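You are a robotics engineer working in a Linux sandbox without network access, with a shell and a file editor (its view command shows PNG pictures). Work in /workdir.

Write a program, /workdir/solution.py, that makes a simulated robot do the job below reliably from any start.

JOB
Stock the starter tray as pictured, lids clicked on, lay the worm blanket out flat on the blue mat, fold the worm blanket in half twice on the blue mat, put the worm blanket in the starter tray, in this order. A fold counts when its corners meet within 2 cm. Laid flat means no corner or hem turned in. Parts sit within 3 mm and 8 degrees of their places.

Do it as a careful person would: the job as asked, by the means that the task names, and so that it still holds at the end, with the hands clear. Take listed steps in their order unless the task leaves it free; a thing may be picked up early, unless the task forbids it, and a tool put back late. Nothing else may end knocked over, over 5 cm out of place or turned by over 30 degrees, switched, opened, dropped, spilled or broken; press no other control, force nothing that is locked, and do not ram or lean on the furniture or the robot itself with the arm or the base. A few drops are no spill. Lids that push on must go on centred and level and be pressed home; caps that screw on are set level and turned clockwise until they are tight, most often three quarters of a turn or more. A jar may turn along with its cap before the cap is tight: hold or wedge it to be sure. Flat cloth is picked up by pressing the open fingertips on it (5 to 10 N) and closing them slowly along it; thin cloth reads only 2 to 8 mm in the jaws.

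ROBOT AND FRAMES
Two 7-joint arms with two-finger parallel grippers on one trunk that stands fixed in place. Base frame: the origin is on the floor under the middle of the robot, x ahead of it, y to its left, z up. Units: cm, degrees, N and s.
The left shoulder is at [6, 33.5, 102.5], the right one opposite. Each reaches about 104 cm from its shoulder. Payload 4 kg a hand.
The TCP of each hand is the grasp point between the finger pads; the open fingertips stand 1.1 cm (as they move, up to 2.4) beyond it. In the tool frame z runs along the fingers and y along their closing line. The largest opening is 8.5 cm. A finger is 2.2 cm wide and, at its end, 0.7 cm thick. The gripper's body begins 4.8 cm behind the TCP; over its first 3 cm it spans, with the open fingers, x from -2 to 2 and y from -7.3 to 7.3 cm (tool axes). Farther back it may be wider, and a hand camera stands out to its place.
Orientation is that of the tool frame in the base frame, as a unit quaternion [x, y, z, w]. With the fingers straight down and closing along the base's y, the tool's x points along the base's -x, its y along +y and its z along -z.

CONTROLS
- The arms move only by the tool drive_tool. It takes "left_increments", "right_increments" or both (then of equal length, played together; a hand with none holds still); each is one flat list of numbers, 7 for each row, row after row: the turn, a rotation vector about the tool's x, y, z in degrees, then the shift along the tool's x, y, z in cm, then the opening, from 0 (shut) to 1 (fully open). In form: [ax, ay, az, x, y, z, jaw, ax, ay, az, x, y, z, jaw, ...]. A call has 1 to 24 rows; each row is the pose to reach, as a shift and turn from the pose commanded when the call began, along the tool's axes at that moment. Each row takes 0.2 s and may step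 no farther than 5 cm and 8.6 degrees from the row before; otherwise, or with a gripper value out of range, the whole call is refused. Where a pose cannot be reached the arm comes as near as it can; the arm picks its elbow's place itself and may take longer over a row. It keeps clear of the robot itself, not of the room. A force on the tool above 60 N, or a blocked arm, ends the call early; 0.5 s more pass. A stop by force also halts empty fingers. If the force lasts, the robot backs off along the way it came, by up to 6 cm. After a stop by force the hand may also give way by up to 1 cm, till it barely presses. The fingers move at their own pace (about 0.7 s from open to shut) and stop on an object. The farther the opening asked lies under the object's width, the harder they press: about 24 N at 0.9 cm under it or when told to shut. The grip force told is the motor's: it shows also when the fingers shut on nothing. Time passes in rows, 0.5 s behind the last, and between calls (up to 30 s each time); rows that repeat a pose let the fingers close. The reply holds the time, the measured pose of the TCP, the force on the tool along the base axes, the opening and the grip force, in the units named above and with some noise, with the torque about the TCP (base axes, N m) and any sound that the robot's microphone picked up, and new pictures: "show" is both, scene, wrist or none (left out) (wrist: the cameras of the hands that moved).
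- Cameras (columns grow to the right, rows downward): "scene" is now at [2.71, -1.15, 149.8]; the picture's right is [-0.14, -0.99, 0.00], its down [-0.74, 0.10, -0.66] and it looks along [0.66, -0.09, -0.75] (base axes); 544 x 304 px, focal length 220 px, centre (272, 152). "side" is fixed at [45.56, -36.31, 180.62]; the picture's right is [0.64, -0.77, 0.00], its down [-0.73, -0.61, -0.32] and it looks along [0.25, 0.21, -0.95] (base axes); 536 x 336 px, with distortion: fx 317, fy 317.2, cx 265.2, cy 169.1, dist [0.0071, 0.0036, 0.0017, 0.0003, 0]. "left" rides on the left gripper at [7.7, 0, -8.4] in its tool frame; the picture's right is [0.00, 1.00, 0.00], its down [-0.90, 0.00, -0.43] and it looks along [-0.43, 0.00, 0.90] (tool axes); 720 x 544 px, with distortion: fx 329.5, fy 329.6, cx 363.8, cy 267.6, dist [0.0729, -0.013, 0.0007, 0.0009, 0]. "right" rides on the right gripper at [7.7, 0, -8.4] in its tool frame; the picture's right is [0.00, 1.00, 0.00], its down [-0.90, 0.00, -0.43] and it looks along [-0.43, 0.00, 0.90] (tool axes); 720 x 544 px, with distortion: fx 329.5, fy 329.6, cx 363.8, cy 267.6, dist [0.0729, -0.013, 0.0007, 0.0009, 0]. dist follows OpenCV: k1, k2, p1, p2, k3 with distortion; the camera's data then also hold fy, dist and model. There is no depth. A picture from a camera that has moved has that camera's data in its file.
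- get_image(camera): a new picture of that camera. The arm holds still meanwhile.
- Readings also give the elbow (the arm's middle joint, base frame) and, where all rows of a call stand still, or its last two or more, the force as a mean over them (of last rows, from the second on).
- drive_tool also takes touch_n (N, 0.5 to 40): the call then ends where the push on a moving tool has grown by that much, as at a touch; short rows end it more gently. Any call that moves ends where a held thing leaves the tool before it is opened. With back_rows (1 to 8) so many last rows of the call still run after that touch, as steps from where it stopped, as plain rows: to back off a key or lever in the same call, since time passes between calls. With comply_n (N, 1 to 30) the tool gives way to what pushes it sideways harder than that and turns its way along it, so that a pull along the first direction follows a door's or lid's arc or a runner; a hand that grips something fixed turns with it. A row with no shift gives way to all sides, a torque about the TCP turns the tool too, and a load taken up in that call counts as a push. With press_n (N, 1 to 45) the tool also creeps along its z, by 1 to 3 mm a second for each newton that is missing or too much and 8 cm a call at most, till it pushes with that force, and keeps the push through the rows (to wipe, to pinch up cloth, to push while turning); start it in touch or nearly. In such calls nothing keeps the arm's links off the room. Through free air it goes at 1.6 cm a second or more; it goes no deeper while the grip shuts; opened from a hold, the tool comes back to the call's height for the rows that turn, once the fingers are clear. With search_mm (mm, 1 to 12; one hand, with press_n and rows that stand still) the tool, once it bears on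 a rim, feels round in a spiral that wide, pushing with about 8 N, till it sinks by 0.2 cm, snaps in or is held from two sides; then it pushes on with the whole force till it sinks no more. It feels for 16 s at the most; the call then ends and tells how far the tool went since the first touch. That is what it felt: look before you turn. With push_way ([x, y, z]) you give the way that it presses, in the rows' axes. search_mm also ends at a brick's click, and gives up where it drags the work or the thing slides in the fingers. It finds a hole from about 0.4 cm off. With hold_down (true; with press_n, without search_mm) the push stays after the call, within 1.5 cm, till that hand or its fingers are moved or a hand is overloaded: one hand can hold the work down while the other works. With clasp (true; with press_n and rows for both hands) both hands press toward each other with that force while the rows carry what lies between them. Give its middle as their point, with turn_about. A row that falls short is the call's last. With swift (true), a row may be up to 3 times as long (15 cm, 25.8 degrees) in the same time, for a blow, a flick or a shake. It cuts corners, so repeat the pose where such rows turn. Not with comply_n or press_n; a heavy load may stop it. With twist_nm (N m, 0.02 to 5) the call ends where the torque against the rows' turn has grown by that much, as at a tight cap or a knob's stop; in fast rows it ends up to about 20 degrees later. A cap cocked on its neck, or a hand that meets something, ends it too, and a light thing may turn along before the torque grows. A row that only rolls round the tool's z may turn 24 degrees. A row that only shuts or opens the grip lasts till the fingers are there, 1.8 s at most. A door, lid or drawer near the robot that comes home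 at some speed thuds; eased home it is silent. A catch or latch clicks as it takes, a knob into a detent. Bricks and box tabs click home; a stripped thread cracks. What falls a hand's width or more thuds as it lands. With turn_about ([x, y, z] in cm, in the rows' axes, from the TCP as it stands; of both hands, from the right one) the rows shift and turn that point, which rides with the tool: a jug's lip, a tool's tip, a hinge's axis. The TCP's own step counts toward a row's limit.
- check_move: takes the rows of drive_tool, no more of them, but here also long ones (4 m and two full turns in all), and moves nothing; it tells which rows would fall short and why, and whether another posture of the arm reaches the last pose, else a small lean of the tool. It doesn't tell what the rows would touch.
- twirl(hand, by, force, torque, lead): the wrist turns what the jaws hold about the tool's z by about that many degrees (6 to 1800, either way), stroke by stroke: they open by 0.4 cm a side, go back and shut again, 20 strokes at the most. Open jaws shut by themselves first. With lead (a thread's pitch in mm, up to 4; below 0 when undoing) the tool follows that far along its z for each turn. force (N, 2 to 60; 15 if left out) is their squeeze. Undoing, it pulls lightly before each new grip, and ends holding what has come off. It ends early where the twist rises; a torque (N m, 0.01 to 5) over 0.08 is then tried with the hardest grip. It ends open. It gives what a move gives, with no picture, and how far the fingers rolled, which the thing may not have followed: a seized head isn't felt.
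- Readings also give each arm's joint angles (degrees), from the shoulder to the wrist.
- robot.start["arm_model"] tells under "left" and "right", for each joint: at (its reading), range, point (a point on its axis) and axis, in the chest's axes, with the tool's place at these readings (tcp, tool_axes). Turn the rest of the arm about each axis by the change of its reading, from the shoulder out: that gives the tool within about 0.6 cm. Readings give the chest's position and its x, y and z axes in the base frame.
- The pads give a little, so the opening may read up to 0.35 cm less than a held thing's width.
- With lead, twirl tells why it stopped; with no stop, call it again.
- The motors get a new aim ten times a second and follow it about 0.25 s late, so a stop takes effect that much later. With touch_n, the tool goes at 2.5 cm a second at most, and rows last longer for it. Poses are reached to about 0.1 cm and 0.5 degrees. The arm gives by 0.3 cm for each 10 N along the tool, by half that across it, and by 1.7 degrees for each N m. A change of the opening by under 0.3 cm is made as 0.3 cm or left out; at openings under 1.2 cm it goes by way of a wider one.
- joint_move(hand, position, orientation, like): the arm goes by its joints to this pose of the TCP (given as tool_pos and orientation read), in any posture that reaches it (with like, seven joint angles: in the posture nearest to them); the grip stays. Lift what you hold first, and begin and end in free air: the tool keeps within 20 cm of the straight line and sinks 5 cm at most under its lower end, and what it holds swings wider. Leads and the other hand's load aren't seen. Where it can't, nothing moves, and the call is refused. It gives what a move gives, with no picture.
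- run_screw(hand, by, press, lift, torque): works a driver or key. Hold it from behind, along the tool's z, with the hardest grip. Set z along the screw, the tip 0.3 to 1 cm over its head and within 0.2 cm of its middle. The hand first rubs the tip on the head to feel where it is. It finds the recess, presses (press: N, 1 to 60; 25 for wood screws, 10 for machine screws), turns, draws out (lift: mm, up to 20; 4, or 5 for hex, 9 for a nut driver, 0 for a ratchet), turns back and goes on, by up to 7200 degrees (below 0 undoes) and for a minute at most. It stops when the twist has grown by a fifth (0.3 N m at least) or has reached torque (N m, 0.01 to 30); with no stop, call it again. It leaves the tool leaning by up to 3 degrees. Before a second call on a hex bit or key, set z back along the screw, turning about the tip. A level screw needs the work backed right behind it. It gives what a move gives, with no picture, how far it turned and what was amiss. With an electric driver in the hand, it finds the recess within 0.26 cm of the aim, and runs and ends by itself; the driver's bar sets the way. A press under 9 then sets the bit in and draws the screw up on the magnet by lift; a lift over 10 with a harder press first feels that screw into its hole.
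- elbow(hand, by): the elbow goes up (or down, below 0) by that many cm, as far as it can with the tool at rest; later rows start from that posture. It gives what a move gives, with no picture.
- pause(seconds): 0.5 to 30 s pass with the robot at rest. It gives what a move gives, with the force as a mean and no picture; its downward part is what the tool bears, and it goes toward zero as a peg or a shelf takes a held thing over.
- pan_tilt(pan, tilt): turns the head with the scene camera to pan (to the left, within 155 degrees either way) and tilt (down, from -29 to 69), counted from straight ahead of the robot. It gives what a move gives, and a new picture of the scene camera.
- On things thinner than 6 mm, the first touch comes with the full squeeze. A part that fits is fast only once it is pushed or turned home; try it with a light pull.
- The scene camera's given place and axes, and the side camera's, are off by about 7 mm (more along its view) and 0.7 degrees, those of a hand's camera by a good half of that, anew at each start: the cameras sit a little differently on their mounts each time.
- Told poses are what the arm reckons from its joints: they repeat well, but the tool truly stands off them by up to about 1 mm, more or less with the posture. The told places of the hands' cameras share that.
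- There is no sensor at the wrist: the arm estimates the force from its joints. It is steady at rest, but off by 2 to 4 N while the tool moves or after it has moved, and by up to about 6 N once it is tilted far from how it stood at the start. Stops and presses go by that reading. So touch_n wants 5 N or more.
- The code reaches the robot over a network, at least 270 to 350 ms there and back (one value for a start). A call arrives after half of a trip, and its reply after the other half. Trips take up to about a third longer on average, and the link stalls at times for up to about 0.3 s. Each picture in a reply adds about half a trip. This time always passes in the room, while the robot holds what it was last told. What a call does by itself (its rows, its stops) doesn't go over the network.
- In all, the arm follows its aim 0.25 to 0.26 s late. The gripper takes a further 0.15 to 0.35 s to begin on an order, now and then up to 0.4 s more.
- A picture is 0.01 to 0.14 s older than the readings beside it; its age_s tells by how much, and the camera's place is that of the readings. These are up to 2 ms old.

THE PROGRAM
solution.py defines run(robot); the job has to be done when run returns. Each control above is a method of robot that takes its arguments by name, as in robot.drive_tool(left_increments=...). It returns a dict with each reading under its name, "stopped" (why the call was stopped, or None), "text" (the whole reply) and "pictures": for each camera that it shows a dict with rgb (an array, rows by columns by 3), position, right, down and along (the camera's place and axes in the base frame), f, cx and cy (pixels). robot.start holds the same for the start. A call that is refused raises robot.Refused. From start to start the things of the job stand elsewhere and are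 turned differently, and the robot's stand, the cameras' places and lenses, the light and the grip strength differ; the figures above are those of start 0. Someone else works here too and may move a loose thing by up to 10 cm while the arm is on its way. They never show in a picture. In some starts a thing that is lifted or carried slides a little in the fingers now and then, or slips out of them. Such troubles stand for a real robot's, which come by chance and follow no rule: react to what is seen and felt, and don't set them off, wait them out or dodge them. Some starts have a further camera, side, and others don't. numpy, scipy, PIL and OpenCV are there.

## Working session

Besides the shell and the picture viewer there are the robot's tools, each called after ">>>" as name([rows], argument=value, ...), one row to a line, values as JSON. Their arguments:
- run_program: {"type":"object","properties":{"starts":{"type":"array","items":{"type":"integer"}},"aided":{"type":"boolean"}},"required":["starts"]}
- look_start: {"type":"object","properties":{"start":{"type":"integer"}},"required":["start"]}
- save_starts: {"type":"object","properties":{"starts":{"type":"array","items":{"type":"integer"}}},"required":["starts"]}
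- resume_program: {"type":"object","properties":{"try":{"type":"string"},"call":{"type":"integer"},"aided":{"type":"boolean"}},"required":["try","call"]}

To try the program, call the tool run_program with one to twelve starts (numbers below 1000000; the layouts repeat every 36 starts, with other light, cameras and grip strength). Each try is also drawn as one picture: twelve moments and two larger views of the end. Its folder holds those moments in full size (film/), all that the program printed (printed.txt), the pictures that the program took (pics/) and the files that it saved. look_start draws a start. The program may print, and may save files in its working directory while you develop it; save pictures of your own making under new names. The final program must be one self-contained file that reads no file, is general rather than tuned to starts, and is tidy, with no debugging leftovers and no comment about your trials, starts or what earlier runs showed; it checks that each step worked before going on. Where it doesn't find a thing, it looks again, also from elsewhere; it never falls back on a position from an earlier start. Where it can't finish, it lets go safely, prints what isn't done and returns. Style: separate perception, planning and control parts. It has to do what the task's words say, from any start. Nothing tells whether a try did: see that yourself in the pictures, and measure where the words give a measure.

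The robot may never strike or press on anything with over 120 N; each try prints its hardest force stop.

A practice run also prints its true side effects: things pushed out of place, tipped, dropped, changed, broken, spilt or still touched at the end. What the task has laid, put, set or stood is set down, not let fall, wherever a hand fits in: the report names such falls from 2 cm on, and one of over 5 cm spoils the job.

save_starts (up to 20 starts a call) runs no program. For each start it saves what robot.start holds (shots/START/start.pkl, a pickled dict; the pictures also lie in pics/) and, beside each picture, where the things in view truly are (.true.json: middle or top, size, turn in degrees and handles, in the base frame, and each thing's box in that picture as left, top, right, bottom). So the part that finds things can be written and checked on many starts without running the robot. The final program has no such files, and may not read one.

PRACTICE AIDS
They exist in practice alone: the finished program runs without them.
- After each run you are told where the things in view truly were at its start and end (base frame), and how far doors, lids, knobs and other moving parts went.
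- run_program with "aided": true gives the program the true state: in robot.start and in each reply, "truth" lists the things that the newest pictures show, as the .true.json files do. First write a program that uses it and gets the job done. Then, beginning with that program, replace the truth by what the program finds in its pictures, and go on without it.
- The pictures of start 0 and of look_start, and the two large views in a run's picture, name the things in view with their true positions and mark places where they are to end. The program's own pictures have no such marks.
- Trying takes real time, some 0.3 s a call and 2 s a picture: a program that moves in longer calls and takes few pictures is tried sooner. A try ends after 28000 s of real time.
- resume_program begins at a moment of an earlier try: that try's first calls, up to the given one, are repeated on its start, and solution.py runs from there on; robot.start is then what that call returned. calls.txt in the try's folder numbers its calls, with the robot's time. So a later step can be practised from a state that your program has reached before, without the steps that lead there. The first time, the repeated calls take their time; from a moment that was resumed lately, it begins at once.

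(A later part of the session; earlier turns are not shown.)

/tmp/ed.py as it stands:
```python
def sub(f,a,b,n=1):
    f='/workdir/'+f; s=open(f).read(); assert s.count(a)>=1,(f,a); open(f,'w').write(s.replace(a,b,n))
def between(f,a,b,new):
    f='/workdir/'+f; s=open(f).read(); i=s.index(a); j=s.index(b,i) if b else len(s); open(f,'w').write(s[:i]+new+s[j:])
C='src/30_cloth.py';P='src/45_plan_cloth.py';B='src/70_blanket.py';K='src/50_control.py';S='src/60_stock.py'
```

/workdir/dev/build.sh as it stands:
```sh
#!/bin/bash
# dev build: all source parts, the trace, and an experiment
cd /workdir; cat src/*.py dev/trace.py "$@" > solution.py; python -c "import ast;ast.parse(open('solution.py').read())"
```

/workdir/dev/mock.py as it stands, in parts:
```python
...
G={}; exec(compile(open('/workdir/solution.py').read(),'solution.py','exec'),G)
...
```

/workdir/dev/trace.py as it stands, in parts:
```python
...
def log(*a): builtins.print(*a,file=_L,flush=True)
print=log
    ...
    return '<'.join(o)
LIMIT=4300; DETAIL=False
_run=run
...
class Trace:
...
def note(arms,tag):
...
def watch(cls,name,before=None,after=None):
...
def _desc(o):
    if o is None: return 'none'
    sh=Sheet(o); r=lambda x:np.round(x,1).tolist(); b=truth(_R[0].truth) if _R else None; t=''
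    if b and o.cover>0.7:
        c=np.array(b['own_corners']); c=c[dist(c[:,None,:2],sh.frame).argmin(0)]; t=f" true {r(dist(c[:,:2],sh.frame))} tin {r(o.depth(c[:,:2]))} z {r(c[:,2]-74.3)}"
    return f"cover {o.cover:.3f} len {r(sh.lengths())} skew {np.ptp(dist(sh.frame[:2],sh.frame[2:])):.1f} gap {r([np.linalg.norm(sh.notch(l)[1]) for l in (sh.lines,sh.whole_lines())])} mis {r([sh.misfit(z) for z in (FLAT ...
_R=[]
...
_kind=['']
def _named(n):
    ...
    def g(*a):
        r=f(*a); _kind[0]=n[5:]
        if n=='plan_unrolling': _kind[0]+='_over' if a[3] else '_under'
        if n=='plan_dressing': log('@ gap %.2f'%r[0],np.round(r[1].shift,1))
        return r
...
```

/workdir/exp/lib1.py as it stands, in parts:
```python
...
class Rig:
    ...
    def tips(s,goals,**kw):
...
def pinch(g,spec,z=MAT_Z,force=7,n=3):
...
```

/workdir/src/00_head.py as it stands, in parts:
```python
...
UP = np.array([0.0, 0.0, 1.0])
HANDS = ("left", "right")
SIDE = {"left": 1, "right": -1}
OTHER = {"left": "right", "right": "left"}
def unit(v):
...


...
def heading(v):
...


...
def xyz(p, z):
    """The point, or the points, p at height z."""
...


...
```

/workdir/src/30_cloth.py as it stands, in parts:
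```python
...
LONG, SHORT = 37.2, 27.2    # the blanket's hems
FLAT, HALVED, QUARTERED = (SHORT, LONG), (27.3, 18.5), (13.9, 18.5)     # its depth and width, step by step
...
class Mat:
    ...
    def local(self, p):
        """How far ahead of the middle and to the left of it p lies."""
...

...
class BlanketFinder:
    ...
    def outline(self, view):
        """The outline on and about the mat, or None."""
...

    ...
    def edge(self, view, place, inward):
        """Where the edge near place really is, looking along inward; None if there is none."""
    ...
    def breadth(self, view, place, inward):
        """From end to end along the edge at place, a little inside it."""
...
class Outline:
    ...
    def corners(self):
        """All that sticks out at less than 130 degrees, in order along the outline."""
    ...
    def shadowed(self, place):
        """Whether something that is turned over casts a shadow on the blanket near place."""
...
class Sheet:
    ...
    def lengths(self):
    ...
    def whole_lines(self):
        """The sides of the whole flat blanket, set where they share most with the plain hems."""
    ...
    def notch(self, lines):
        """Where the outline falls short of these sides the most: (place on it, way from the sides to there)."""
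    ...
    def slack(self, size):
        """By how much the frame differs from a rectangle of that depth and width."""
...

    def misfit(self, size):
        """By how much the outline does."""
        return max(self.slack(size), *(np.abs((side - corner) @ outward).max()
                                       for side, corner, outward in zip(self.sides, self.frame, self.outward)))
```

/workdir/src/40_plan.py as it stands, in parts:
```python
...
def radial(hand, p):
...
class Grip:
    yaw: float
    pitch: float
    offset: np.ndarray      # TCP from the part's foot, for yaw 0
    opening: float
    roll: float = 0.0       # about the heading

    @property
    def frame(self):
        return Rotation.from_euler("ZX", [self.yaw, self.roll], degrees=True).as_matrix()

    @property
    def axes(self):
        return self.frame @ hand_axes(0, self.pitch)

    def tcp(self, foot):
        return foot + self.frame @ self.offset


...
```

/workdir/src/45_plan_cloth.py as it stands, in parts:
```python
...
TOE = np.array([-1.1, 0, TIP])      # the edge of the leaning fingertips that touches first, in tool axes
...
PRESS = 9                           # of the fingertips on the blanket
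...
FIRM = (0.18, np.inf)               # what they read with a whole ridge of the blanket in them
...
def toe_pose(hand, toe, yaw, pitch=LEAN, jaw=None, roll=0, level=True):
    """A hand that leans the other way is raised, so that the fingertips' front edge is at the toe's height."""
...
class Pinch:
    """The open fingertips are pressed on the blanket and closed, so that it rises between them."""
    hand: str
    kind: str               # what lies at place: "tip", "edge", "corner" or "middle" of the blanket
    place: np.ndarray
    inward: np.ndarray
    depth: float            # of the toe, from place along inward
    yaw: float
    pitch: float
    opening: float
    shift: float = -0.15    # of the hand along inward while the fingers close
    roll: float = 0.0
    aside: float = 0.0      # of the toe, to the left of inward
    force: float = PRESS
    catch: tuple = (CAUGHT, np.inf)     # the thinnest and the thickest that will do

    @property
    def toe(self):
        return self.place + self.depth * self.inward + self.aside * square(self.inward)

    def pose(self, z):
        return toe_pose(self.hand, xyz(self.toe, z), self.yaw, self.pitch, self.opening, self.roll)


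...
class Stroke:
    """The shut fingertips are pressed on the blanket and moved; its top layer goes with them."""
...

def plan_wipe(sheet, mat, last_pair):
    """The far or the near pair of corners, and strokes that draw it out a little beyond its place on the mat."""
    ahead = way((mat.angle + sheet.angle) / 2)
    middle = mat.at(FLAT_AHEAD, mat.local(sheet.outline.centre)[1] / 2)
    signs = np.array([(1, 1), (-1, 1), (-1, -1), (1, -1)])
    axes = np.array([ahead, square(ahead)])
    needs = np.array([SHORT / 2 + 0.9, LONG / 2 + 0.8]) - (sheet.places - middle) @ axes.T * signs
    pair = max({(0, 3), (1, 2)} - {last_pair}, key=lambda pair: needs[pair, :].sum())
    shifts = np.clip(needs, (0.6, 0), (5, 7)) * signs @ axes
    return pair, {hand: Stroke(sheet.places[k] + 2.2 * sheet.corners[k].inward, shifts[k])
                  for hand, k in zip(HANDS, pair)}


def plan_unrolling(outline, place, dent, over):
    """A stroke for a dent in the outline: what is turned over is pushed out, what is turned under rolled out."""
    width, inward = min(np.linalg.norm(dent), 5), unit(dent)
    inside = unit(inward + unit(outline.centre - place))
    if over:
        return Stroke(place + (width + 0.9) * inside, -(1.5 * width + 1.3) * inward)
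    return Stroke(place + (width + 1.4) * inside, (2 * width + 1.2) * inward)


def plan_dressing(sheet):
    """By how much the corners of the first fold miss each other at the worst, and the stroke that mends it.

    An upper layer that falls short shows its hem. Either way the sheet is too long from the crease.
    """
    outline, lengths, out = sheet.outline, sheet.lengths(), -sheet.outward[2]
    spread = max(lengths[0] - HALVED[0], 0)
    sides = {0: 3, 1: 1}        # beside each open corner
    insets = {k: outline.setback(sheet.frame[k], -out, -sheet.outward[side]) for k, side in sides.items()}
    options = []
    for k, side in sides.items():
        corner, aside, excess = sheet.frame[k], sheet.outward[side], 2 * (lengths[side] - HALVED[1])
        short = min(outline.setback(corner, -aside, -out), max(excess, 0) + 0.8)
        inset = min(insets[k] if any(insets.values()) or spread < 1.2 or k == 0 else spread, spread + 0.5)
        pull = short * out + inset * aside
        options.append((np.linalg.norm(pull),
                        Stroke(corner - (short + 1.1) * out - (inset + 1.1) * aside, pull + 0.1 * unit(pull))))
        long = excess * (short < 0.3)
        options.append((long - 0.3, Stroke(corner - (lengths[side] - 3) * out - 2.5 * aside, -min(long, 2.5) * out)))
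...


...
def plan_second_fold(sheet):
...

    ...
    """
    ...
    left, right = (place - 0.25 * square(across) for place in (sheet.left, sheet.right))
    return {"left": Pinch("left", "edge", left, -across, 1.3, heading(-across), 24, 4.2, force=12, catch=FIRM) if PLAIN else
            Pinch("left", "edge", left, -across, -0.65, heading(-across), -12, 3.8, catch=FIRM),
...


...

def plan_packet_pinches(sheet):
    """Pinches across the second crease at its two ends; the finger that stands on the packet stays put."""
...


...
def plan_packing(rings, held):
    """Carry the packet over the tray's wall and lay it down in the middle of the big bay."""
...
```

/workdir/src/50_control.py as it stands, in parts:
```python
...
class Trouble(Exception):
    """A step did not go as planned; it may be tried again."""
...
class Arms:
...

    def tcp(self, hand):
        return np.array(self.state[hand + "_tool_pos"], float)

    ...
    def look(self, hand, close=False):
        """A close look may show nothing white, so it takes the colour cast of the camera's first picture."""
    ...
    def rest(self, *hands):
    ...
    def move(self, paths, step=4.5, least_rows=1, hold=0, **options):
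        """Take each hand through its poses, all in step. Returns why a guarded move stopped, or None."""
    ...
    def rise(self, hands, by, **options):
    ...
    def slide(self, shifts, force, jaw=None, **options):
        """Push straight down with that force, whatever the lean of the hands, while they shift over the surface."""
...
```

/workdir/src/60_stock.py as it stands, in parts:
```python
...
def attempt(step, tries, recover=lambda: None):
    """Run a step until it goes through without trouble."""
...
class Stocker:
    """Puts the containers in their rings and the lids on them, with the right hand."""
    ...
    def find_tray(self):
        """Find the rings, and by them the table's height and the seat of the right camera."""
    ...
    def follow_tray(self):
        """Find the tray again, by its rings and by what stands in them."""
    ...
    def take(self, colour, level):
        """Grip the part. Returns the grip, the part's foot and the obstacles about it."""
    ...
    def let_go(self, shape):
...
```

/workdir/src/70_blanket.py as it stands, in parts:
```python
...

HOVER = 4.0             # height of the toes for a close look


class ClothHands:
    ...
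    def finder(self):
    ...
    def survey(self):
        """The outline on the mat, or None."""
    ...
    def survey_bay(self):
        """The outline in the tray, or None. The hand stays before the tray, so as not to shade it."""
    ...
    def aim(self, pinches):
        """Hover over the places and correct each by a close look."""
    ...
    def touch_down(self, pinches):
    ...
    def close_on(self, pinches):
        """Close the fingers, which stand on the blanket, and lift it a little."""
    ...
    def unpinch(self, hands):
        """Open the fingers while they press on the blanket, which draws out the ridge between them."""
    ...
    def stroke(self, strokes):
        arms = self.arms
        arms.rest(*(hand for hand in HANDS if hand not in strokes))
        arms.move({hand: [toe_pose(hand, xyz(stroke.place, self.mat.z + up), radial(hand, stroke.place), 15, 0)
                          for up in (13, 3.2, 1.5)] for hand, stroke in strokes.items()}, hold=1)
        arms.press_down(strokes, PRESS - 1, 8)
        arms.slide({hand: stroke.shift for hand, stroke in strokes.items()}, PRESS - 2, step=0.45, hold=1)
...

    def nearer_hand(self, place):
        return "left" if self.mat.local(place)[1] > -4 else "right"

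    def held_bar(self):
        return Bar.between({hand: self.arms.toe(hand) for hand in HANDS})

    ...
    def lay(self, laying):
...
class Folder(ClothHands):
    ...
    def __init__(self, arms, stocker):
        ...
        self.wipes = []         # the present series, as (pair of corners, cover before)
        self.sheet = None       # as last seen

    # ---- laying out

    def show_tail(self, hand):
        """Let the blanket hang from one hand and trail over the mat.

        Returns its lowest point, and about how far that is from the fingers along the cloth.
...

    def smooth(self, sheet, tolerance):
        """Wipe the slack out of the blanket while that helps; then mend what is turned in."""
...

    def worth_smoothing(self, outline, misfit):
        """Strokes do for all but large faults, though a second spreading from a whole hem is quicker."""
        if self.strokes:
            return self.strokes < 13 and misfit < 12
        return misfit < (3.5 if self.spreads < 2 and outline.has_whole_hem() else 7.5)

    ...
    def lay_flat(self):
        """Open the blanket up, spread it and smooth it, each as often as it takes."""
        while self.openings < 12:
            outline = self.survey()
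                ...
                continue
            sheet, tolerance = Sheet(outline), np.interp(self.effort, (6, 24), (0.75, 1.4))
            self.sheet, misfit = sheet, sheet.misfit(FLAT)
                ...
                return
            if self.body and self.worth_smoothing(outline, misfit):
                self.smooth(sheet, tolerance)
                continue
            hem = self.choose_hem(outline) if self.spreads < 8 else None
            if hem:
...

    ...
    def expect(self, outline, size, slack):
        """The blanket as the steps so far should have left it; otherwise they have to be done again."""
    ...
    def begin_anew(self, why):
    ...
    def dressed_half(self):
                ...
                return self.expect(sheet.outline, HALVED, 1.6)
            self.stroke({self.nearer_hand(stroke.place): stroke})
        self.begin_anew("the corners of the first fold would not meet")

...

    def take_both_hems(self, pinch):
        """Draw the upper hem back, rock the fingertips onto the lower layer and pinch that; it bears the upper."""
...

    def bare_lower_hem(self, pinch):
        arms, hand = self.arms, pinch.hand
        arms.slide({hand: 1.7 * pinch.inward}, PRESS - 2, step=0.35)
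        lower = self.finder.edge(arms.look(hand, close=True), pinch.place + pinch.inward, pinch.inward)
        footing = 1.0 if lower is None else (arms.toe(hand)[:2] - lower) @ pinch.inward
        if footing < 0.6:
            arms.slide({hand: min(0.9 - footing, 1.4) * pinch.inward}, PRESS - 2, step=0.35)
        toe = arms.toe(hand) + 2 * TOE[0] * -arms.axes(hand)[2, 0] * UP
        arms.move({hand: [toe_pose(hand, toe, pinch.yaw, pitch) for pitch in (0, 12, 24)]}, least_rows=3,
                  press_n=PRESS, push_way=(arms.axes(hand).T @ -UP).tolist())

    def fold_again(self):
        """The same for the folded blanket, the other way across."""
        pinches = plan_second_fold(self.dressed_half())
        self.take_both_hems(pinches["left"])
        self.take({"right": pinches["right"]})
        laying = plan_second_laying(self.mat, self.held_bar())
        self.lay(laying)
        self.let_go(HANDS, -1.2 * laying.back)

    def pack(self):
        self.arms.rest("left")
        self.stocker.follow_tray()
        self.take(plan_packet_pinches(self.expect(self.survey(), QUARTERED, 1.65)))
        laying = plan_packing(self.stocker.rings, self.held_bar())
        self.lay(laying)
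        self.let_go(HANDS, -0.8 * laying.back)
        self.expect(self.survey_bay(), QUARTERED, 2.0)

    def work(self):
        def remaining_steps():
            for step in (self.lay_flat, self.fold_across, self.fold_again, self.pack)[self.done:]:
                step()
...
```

```bash
cd /workdir && cp -r src old/src_034 && cat > /tmp/e4.py <<'EOF'
exec(open('/tmp/ed.py').read())
between(P,'    return {"left": Pinch("left", "edge", left, -across, 1.3,','def plan_packet_pinches','''    return {"left": Pinch("left", "edge", left, -across, 0, heading(-across), -4, 3.8, catch=FIRM),
            "right": Pinch("right", "edge", right, across, 1.3, heading(across), 28, 3.8, catch=FIRM)}


''')
sub(P,'''    place: np.ndarray
    shift: np.ndarray

''','''    place: np.ndarray
    shift: np.ndarray
    pitch: float = 15

    def pose(self, hand, z):
        """Leaning fingers stand on place with their toe, upright ones with the middle of their tips."""
        tcp, axes, jaw = toe_pose(hand, xyz(self.place, z), radial(hand, self.place), self.pitch, 0)
        return tcp + TOE[0] * axes[:, 0] * (abs(axes[2, 0]) < 0.12), axes, jaw

''')
sub(P,'def plan_wipe(sheet, mat, last_pair):','def plan_wipe(sheet, mat, last_pair, depth):')
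sub(P,'sheet.places[k] + 2.2 * sheet.corners[k].inward','sheet.places[k] + depth * sheet.corners[k].inward')
between(P,'def plan_unrolling(','def plan_dressing(','''def nearer_hand(mat, place):
    return "left" if mat.local(place)[1] > -4 else "right"


def plan_unrolling(outline, mat, place, dent, over):
    """Strokes for a dent in the outline.

    What is turned under is rolled out. What is turned over is pushed out, while the other hand holds the blanket.
    """
    width, inward, hand = min(np.linalg.norm(dent), 5), unit(dent), nearer_hand(mat, place)
    inside = unit(inward + unit(outline.centre - place))
    if not over:
        if UNDER == 'B': return {hand: Stroke(place + 0.6 * inside, (2 * width + 1.2) * inward, 0)}
        return {hand: Stroke(place + (width + 1.4) * inside, (2 * width + 1.2) * inward)}
    if SIDE[hand] * (place - outline.centre)[1] < 14:
        return {hand: Stroke(place + (width + 0.9) * inside, -(1.5 * width + 1.3) * inward)}
    return {hand: Stroke(place + (width + 1.8) * inside, -(2 * width + 2) * inward),
            OTHER[hand]: Stroke(outline.centre - 2 * inside * [0, -1], np.zeros(2))}


UNDER, AFTER = 'A', 2.2


''')
sub(C,'''    def misfit(self, size):''','''    def splay(self):
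        """Of the blanket folded twice: about how far its corners are apart. Layers out of line add to its size."""
        return np.hypot(*np.maximum(self.lengths()[::3] - (13.2, 18.4), 0) * (2, 1.5))

    def misfit(self, size):''')
sub(C,'"""By how much the outline does."""','"""By how much the outline differs from a rectangle of that depth and width."""')
sub(K,'''    def tcp(self, hand):''','''    @property
    def time(self):
        return self.state["t"]

    def tcp(self, hand):''')
sub(B,'''HOVER = 4.0             # height of the toes for a close look
''','''HOVER = 4.0             # height of the toes for a close look
PATIENCE = 3000         # seconds after which the blanket is not laid out again
''')
sub(B,'''        arms.move({hand: [toe_pose(hand, xyz(stroke.place, self.mat.z + up), radial(hand, stroke.place), 15, 0)
                          for up in (13, 3.2, 1.5)] for hand, stroke in strokes.items()}, hold=1)
''','''        arms.move({hand: [stroke.pose(hand, self.mat.z + up) for up in (13, 3.2, 1.5)]
                   for hand, stroke in strokes.items()}, hold=1)
''')
between(B,'    def nearer_hand(self, place):','    def held_bar','')
sub(B,'self.nearer_hand(stroke.place)','nearer_hand(self.mat, stroke.place)')
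sub(B,'''        self.sheet = None       # as last seen
''','''        self.sheet = None       # as last seen

    @property
    def leeway(self):
        """The checks are stricter than the job asks while there is time to do a step again."""
        return np.interp(self.arms.time, (PATIENCE - 1200, PATIENCE), (1, 1.35))
''')
between(B,'    def smooth(self, sheet, tolerance):','    def worth_smoothing(','''    def smoothing(self, sheet, tolerance):
        """Strokes that wipe the slack out while that helps, then mend what is turned in; None after three mends."""
        cover, true = sheet.outline.cover, sheet.slack(FLAT) < tolerance
        place, dent = sheet.notch(sheet.lines if true else sheet.whole_lines())
        stalled = len(self.wipes) > 1 and cover < min(self.wipes[-1][1] + 0.025, 0.99)
        self.strokes, self.effort = self.strokes + 1, self.effort + 1
        if self.wipes and (true or stalled) and np.linalg.norm(dent) > 0.8 * tolerance:
            over = self.unrollings % 2 == 0 and sheet.outline.shadowed(place)
            self.wipes, self.unrollings = [], self.unrollings + 1
            return plan_unrolling(sheet.outline, self.mat, place, dent, over) if self.unrollings < 4 else None
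        pair, strokes = plan_wipe(sheet, self.mat, self.wipes[-1][0] if self.wipes else None,
                                  AFTER if self.unrollings and not self.wipes else 2.2)
        self.wipes.append((pair, cover))
        return strokes

''')
sub(B,'return self.strokes < 13 and misfit < 12','return self.strokes < 14 and self.unrollings < 4 and misfit < 12')
sub(B,'while self.openings < 12:','while self.arms.time < PATIENCE:')
sub(B,'np.interp(self.effort, (6, 24), (0.75, 1.4))','np.interp(self.effort, (6, 24), (0.75, 1.05)) * self.leeway')
sub(B,'''            if self.body and self.worth_smoothing(outline, misfit):
                self.smooth(sheet, tolerance)
                continue
''','''            strokes = self.body and self.worth_smoothing(outline, misfit) and self.smoothing(sheet, tolerance)
            if strokes:
                self.stroke(strokes)
                continue
''')
between(B,'    def take_both_hems(self, pinch):','    def fold_again(self):','''    def bare_lower_hem(self, pinch):
        """Draw the upper hem back by the fingertips' front edge, till their toe stands over the lower layer.

        Where that comes along, both are pushed back, and the upper one is taken nearer to its edge.
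        """
        arms, hand, drags = self.arms, pinch.hand, (1.8, 2.2)
        for drag in drags:
            pinch.depth = 1.25 - drag
            self.aim({hand: pinch})
            self.touch_down({hand: replace(pinch, force=7)})
            arms.slide({hand: drag * pinch.inward}, 5, step=0.35)
            lower = self.finder.edge(arms.look(hand, close=True), pinch.place + pinch.inward, pinch.inward)
            footing = 1.0 if lower is None else (arms.toe(hand)[:2] - lower) @ pinch.inward
            if footing > 0.55:
                return
            arms.slide({hand: (min(0.9 - footing, 1.4) if drag == drags[-1] else -drag) * pinch.inward}, 5, step=0.35)

    def take_both_hems(self, pinch):
        """Rock the fingertips onto the lower layer and pinch that; it bears the upper one, and so both draw in."""
        arms, hand = self.arms, pinch.hand
        self.bare_lower_hem(pinch)
        toe = arms.toe(hand) + 2 * TOE[0] * -arms.axes(hand)[2, 0] * UP
        arms.move({hand: [toe_pose(hand, toe, pinch.yaw, pitch) for pitch in (4, 14, 24)]}, least_rows=3,
                  press_n=PRESS, push_way=(arms.axes(hand).T @ -UP).tolist())
        self.close_on({hand: pinch})
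        arms.rise([hand], 1.3, hold=1)
        if self.finder.breadth(arms.look(hand, close=True), pinch.place, pinch.inward) > SHORT - 1:
            arms.rise([hand], -1.8)
            self.unpinch([hand])
            raise Trouble("the lower layer was not caught")

''')
between(B,'    def pack(self):',None,'''    def expect_packet(self, outline):
        sheet = self.expect(outline, QUARTERED, 2.4 * self.leeway)
        if sheet.splay() > 2.2 * self.leeway:
            self.begin_anew("the corners of the folded blanket do not meet")
        return sheet

    def pack(self):
        self.arms.rest("left")
        self.stocker.follow_tray()
        self.take(plan_packet_pinches(self.expect_packet(self.survey())))
        laying = plan_packing(self.stocker.rings, self.held_bar())
        self.lay(laying)
        self.let_go(HANDS, -0.8 * laying.back)
        self.expect_packet(self.survey_bay())

    def work(self):
        """Go through the steps. One that fails is tried again, and after a few failures all begins anew."""
        attempt(self.find_mat, 2)
        steps, failures = (self.lay_flat, self.fold_across, self.fold_again, self.pack), 0
        while self.done < len(steps):
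            if self.arms.time > PATIENCE + 150 * self.done:
                raise Trouble("the blanket takes too long")
            try:
                steps[self.done]()
                self.done, failures = self.done + 1, 0
            except Trouble as trouble:
                print("trouble:", trouble)
                failures += 1
                self.done = self.done if failures < 4 else 0
                attempt(self.back_off, 3)
''')
sub('dev/trace.py',"if n=='plan_unrolling': _kind[0]+='_over' if a[3] else '_under'","if n=='plan_unrolling': _kind[0]+='_over' if a[4] else '_under'; log('@ DENT',np.round(a[2],1),np.round(a[3],2),'%.2f'%np.linalg.norm(a[3]))")
sub('dev/trace.py',"""at {r(o.centre)}""","""splay {sh.splay():.2f} at {r(o.centre)}""")
EOF
python /tmp/e4.py; cat exp/v31.py; cat dev/mock.py | head -60
```

```text
import random
def main(robot):
    rng=random.Random(int(100*robot.start["left_tool_pos"][0])+31); G=globals()
    Stocker.stock=(lambda s:s.find_tray()) if 'mock' not in __import__('os').getcwd() else Stocker.stock
    turn_=[rng.random()<0.5]
    def before(s):
        turn_[0]=not turn_[0]; G['PLAIN']=turn_[0]; log('@ VAR plain',G['PLAIN'])
    watch(Folder,'fold_again',before=before)
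    watch(Folder,'lay',before=lambda s,l:s.done in(2,3) and [s.arms.look(h,close=True) for h in HANDS])
    t=Trace(robot); _run(t); note(t.arms,'END')
    while t.folder.done==4 and 'mock' not in __import__('os').getcwd():
        t.folder.done=t.folder.openings=t.folder.body=0; t.folder.work(); log('done'); note(t.arms,'END')
# kinematic stand-in that draws a scripted blanket; only to catch slips in the code
import sys,os,pickle,numpy as np,cv2
from scipy.spatial.transform import Rotation as Rot
os.makedirs('/tmp/mock',exist_ok=True); os.chdir('/tmp/mock')
G={}; exec(compile(open('/workdir/solution.py').read(),'solution.py','exec'),G)
SH={'f1s':[(57,-4),(80.2,-4),(80.2,14.4),(57,14.4)],'tail':[(62,2),(68,18),(62,30),(56,18)],'tailr':[(62,8),(68,-8),(62,-16),(56,-8)],'heap':[(60,0),(63,-3),(70,2),(74,10),(68,18),(61,14)],'strip':[(60,-13),(65,5),(60,27),(54,8)],'tri':[(56,-15),(75,0),(68,6),(74,14),(56,26)],
 'skew':[(55,-10),(81,-10),(80,26),(62,25),(55,15)],'near':[(55.7,-9),(82.9,-9),(82.9,28.2),(57.4,26.6)],'flat':[(55.7,-9),(82.9,-9),(82.9,28.2),(55.7,28.2)],'f1':[(55,-4),(82.2,-4),(82.2,14.4),(55,14.4)],'f2':[(58.6,-4),(72,-4),(72,14.4),(58.6,14.4)],'bay':[(71.5,-35.5),(84.8,-35.5),(84.8,-17),(71.5,-17)]}
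class R:
    class Refused(Exception): pass
    def __init__(s,seq):
        s.p={'left':np.array([52.85,12.69,100.75]),'right':np.array([44.,-31,104])}; s.R={h:Rot.from_quat([0,1,0,0]).as_matrix() for h in s.p}; s.j={h:8.5 for h in s.p}; s.t=0; s.seq=list(seq); s.cur=seq[0]; s.start=s.rep(); s.worst=0
    def rep(s):
        d=dict(t=s.t,stopped=None,text='t: 0')
        for h in s.p: d.update({h+'_tool_pos':np.round(s.p[h],2).tolist(),h+'_orientation':Rot.from_matrix(s.R[h]).as_quat().tolist(),h+'_wrist_force':[0,0,0],h+'_gripper_width':round(max(s.j[h],0.3),2),h+'_grip_force':0,h+'_joint angles':[0]*7})
        c=SH[s.cur]; d['truth']=[dict(name='worm blanket',own_corners=[[*c[i%len(c)],74.3] for i in (2,2,3,3)],lies_open=1,top_z=75)]
        return d
    def joint_move(s,hand,position,orientation,like=None): s.p[hand]=np.array(position,float); s.R[hand]=Rot.from_quat(orientation).as_matrix(); return s.rep()
    def check_move(s,**k): return dict(text='every row is in reach')
    def pause(s,seconds): return s.rep()
    def drive_tool(s,**k):
        for h in s.p:
            if h+'_increments' in k:
                a=np.array(k[h+'_increments']).reshape(-1,7); assert 1<=len(a)<=24; b=np.vstack([np.zeros(7),a])
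                assert np.linalg.norm(np.diff(b[:,3:6],axis=0),axis=1).max()<=5.0
                r=Rot.from_rotvec(b[:,:3],degrees=True); assert np.degrees((r[:-1].inv()*r[1:]).magnitude()).max()<=8.6
                for row in a:
                    w=np.linalg.norm(s.p[h]+s.R[h]@row[3:6]-31*(s.R[h]@Rot.from_rotvec(row[:3],degrees=True).as_matrix())[:,2]-G['SHOULDER'][h])
                    if w>71.5: G['log']('   FAR',h,round(w,1),s.p[h]+s.R[h]@row[3:6])
                s.p[h]=s.p[h]+s.R[h]@a[-1,3:6]; s.R[h]=s.R[h]@r[-1].as_matrix(); s.j[h]=a[-1,6]*8.5
        s.t+=len(a)*0.2+1; return s.rep()
    def get_image(s,camera):
        if camera=='scene': return s.rep()
        h=camera; R=s.R[h]; d=dict(position=s.p[h]+R@[7.7,0,-8.4],right=R@[0,1,0],down=R@[-.9028,0,-.43],along=R@[-.43,0,.9028],f=329.5,cx=363.8,cy=267.6)
        f=sys._getframe()
        while f and f.f_code.co_name not in('survey','survey_bay','show_tail'): f=f.f_back
        if f and s.seq: s.cur=s.seq.pop(0)
        if s.cur=='f1' and s.j['left']<1: s.cur='f1s'
        u,v=np.meshgrid(np.arange(720),np.arange(544)); ray=d['along']+((u-363.8)/329.5)[...,None]*d['right']+((v-267.6)/329.5)[...,None]*d['down']
        P=d['position']+ray*((74.2-d['position'][2])/np.minimum(ray[...,2],-.01))[...,None]
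        T=np.full((1200,1400,3),200,np.uint8); g=lambda q:np.round((np.array(q,float)[:,::-1]-[-60,10])*10).astype(np.int32)
        cv2.fillPoly(T,[g([(53.5,-12),(89.5,-12),(89.5,31),(53.5,31)])],(50,90,160)); cv2.fillPoly(T,[g(SH[s.cur])],(170,125,80))
        d['rgb']=cv2.remap(T,((P[...,1]+60)*10).astype(np.float32),((P[...,0]-10)*10).astype(np.float32),1); r=s.rep(); r['pictures']={h:d}; return r
def stock(s): s.rings={c:np.array([x,-42.8,74.35]) for c,x in zip(G['KIT'],(85.7,80.6,75.5,70.4))}; s.filled={c:2 for c in s.rings}
G['Stocker'].stock=stock; G['Stocker'].follow_tray=lambda s:None
G['run'](R(sys.argv[1].split(',')))
```

```bash
cd /workdir && cat > /tmp/e5.py <<'EOF'
exec(open('/tmp/ed.py').read())
sub(P,'''    if SIDE[hand] * (place - outline.centre)[1] < 14:
''','''    if SIDE[hand] * (place - outline.centre)[1] < width + 12:
''')
sub(P,'outline.centre - 2 * inside * [0, -1]','outline.centre + 2 * inside')
EOF
python /tmp/e5.py; cat > exp/v35.py <<'EOF'
import random
def main(robot):
    rng=random.Random(int(100*robot.start["left_tool_pos"][0])+35); G=globals()
    Stocker.stock=(lambda s:s.find_tray()) if 'mock' not in __import__('os').getcwd() else Stocker.stock
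    pu=G['plan_unrolling']
    def varied(*a):
        G['UNDER'],G['AFTER']=('A',2.2) if a[4] else rng.choice([('B',2.2),('B',1.0),('A',1.0)]); log('@ VAR',UNDER,AFTER,a[4]); return pu(*a)
    G['plan_unrolling']=varied
    def pat(s):
        sh=s.expect_packet(s.survey()); log('@ PAT'); _kind[0]='pat______'
        s.stroke({'left':Stroke(sh.frame[0]+1.9*sh.corners[0].inward,np.zeros(2),0)})
    if 'mock' not in __import__('os').getcwd(): watch(Folder,'pack',before=pat)
    watch(Folder,'lay',before=lambda s,l:s.done==2 and [s.arms.look(h,close=True) for h in HANDS])
    t=Trace(robot); _run(t); note(t.arms,'END')
    while t.folder.done==4 and 'mock' not in __import__('os').getcwd():
        t.folder.done=t.folder.openings=t.folder.body=0; t.folder.work(); log('done'); note(t.arms,'END')
EOF
dev/build.sh exp/v35.py; python dev/mock.py heap,tail,skew,near,near,near,near,near,near,flat,f1,f2,bay; grep -vE '^[0-9]+ |^TRUE' /tmp/mock/log.txt | cut -c1-170 | tail -48
```

```text
@ STROKE t160 call 76 wipe l[58.3 25.6]by[-2.7  2.3] r[56.7 -8.1]by[-1.1 -1.3]
@ SEEN t175 cover 0.930 len [25.3, 35.3, 26.9, 36.9] skew 2.3 gap [0.1, 2.8] mis [1.9, 18.4, 18.4] splay 36.84 at [69.8, 8.9] 0 true [0.2, 0.2, 35.5, 37.0] tin [-0.3, -0.
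@ STROKE t175 call 83 wipe l[81.1 26.5]by[1.1 0.6] r[81.2 -7.2]by[ 1.1 -1.4]
   FAR right 71.7 [82.49 -8.54 86.96]
   FAR right 72.2 [82.49 -8.54 89.33]
@ SEEN t191 cover 0.930 len [25.3, 35.3, 26.9, 36.9] skew 2.3 gap [0.1, 2.8] mis [1.9, 18.4, 18.4] splay 36.83 at [69.8, 8.9] 0 true [0.2, 0.2, 35.5, 37.0] tin [-0.3, -0.
@ VAR B 2.2 False
@ DENT [57.6 26.4] [ 2.03 -1.99] 2.84
@ STROKE t191 call 90 unrolling_under l[57.9 25.9]by[ 4.9 -4.8]
@ SEEN t205 cover 0.981 len [26.9, 36.9, 26.9, 36.9] skew 0.0 gap [0.1, 0.4] mis [0.3, 18.4, 18.4] splay 39.00 at [69.3, 9.5] 0 true [0.2, 0.2, 37.0, 37.0] tin [-0.3, -0.
@ FOLD_ACROSS t205 call 96
@ aim l edge [82.7 10. ] in 180 d2.0 yaw 0 op4.0 f9 | r edge [55.8 10. ] in -0 d1.3 yaw 0 op4.0 f9
@ edge [82.75  9.95] -> [82.93  9.95]
@ edge [55.85  9.95] -> [55.77  9.95]
@ close [82.9 10. ] | [55.8 10. ]
@ held l[81.2 10.  75.6] w0.3 r[57.  10.  75.6] w0.3
@ laid l[81.  -2.5 75.1] w0.3 r[56.6 -2.5 75.1] w0.3
   FAR left 71.9 [80.93 -3.47 89.33]
@ FOLD_AGAIN t232 call 108
@ SEEN t236 cover 0.484 len [26.9, 18.2, 26.9, 18.2] skew 0.0 gap [0.1, 19.4] mis [19.0, 0.4, 13.0] splay 27.40 at [68.6, 5.2] 0
@ setback 0.0
@ setback 0.0
@ setback 0.0
@ setback 0.0
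@ gap 0.00 [0. 0.]
@ aim l edge [68.8 14.4] in -90 d-0.55 yaw -90 op3.8 f9
@ edge [68.85 14.35] -> [68.85 14.27]
@ edge [68.85 13.27] -> [68.85 14.17]
@ close [68.8 14.3]
@ held l[68.8 13.2 75.6] w0.3 r[ 51.6 -22.  101.4] w8.5
@ breadth 22.9
@ aim r edge [68.8 -3.8] in 90 d1.3 yaw 90 op3.8 f9
@ edge [68.85 -3.85] -> [68.85 -3.97]
@ close [68.8 -4. ]
@ held l[68.8 13.2 76.9] w0.3 r[68.8 -2.7 75.6] w0.3
@ laid l[60.  13.3 75.1] w0.3 r[60.  -2.8 75.1] w0.3
@ PACK t283 call 134
@ SEEN t293 cover 0.237 len [13.2, 18.2, 13.2, 18.2] skew 0.0 gap [0.1, 20.4] mis [19.0, 14.1, 0.7] splay 0.00 at [65.3, 5.2] 0
@ aim l corner [58.7 14.4] in -0 d0.5 yaw -90 op3.6 f9 | r corner [58.7 -3.8] in -0 d0.5 yaw 90 op3.6 f9
@ edge [58.75 12.15] -> [58.55 12.15]
@ edge [60.75 14.35] -> [60.75 14.39]
@ edge [58.75 -1.65] -> [58.51 -1.65]
@ edge [60.75 -3.85] -> [60.75 -3.95]
@ close [58.5 14.4] | [58.5 -3.9]
@ held l[60.6 13.4 75.7] w0.3 r[60.5 -2.5 75.7] w0.3
@ laid l[ 72.3 -18.3  75.4] w0.3 r[ 72.2 -34.3  75.3] w0.3
@ SEEN t330 cover 0.232 len [13.0, 18.1, 13.0, 18.0] skew 0.1 gap [0.2, 20.5] mis [19.2, 14.3, 0.9] splay 0.00 at [77.8, -26.3] 0
done
```

```bash
cd /workdir
sed -i 's/^LIMIT=4300/LIMIT=4100/' dev/trace.py; dev/build.sh exp/v35.py
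```

```text
(no output)
```

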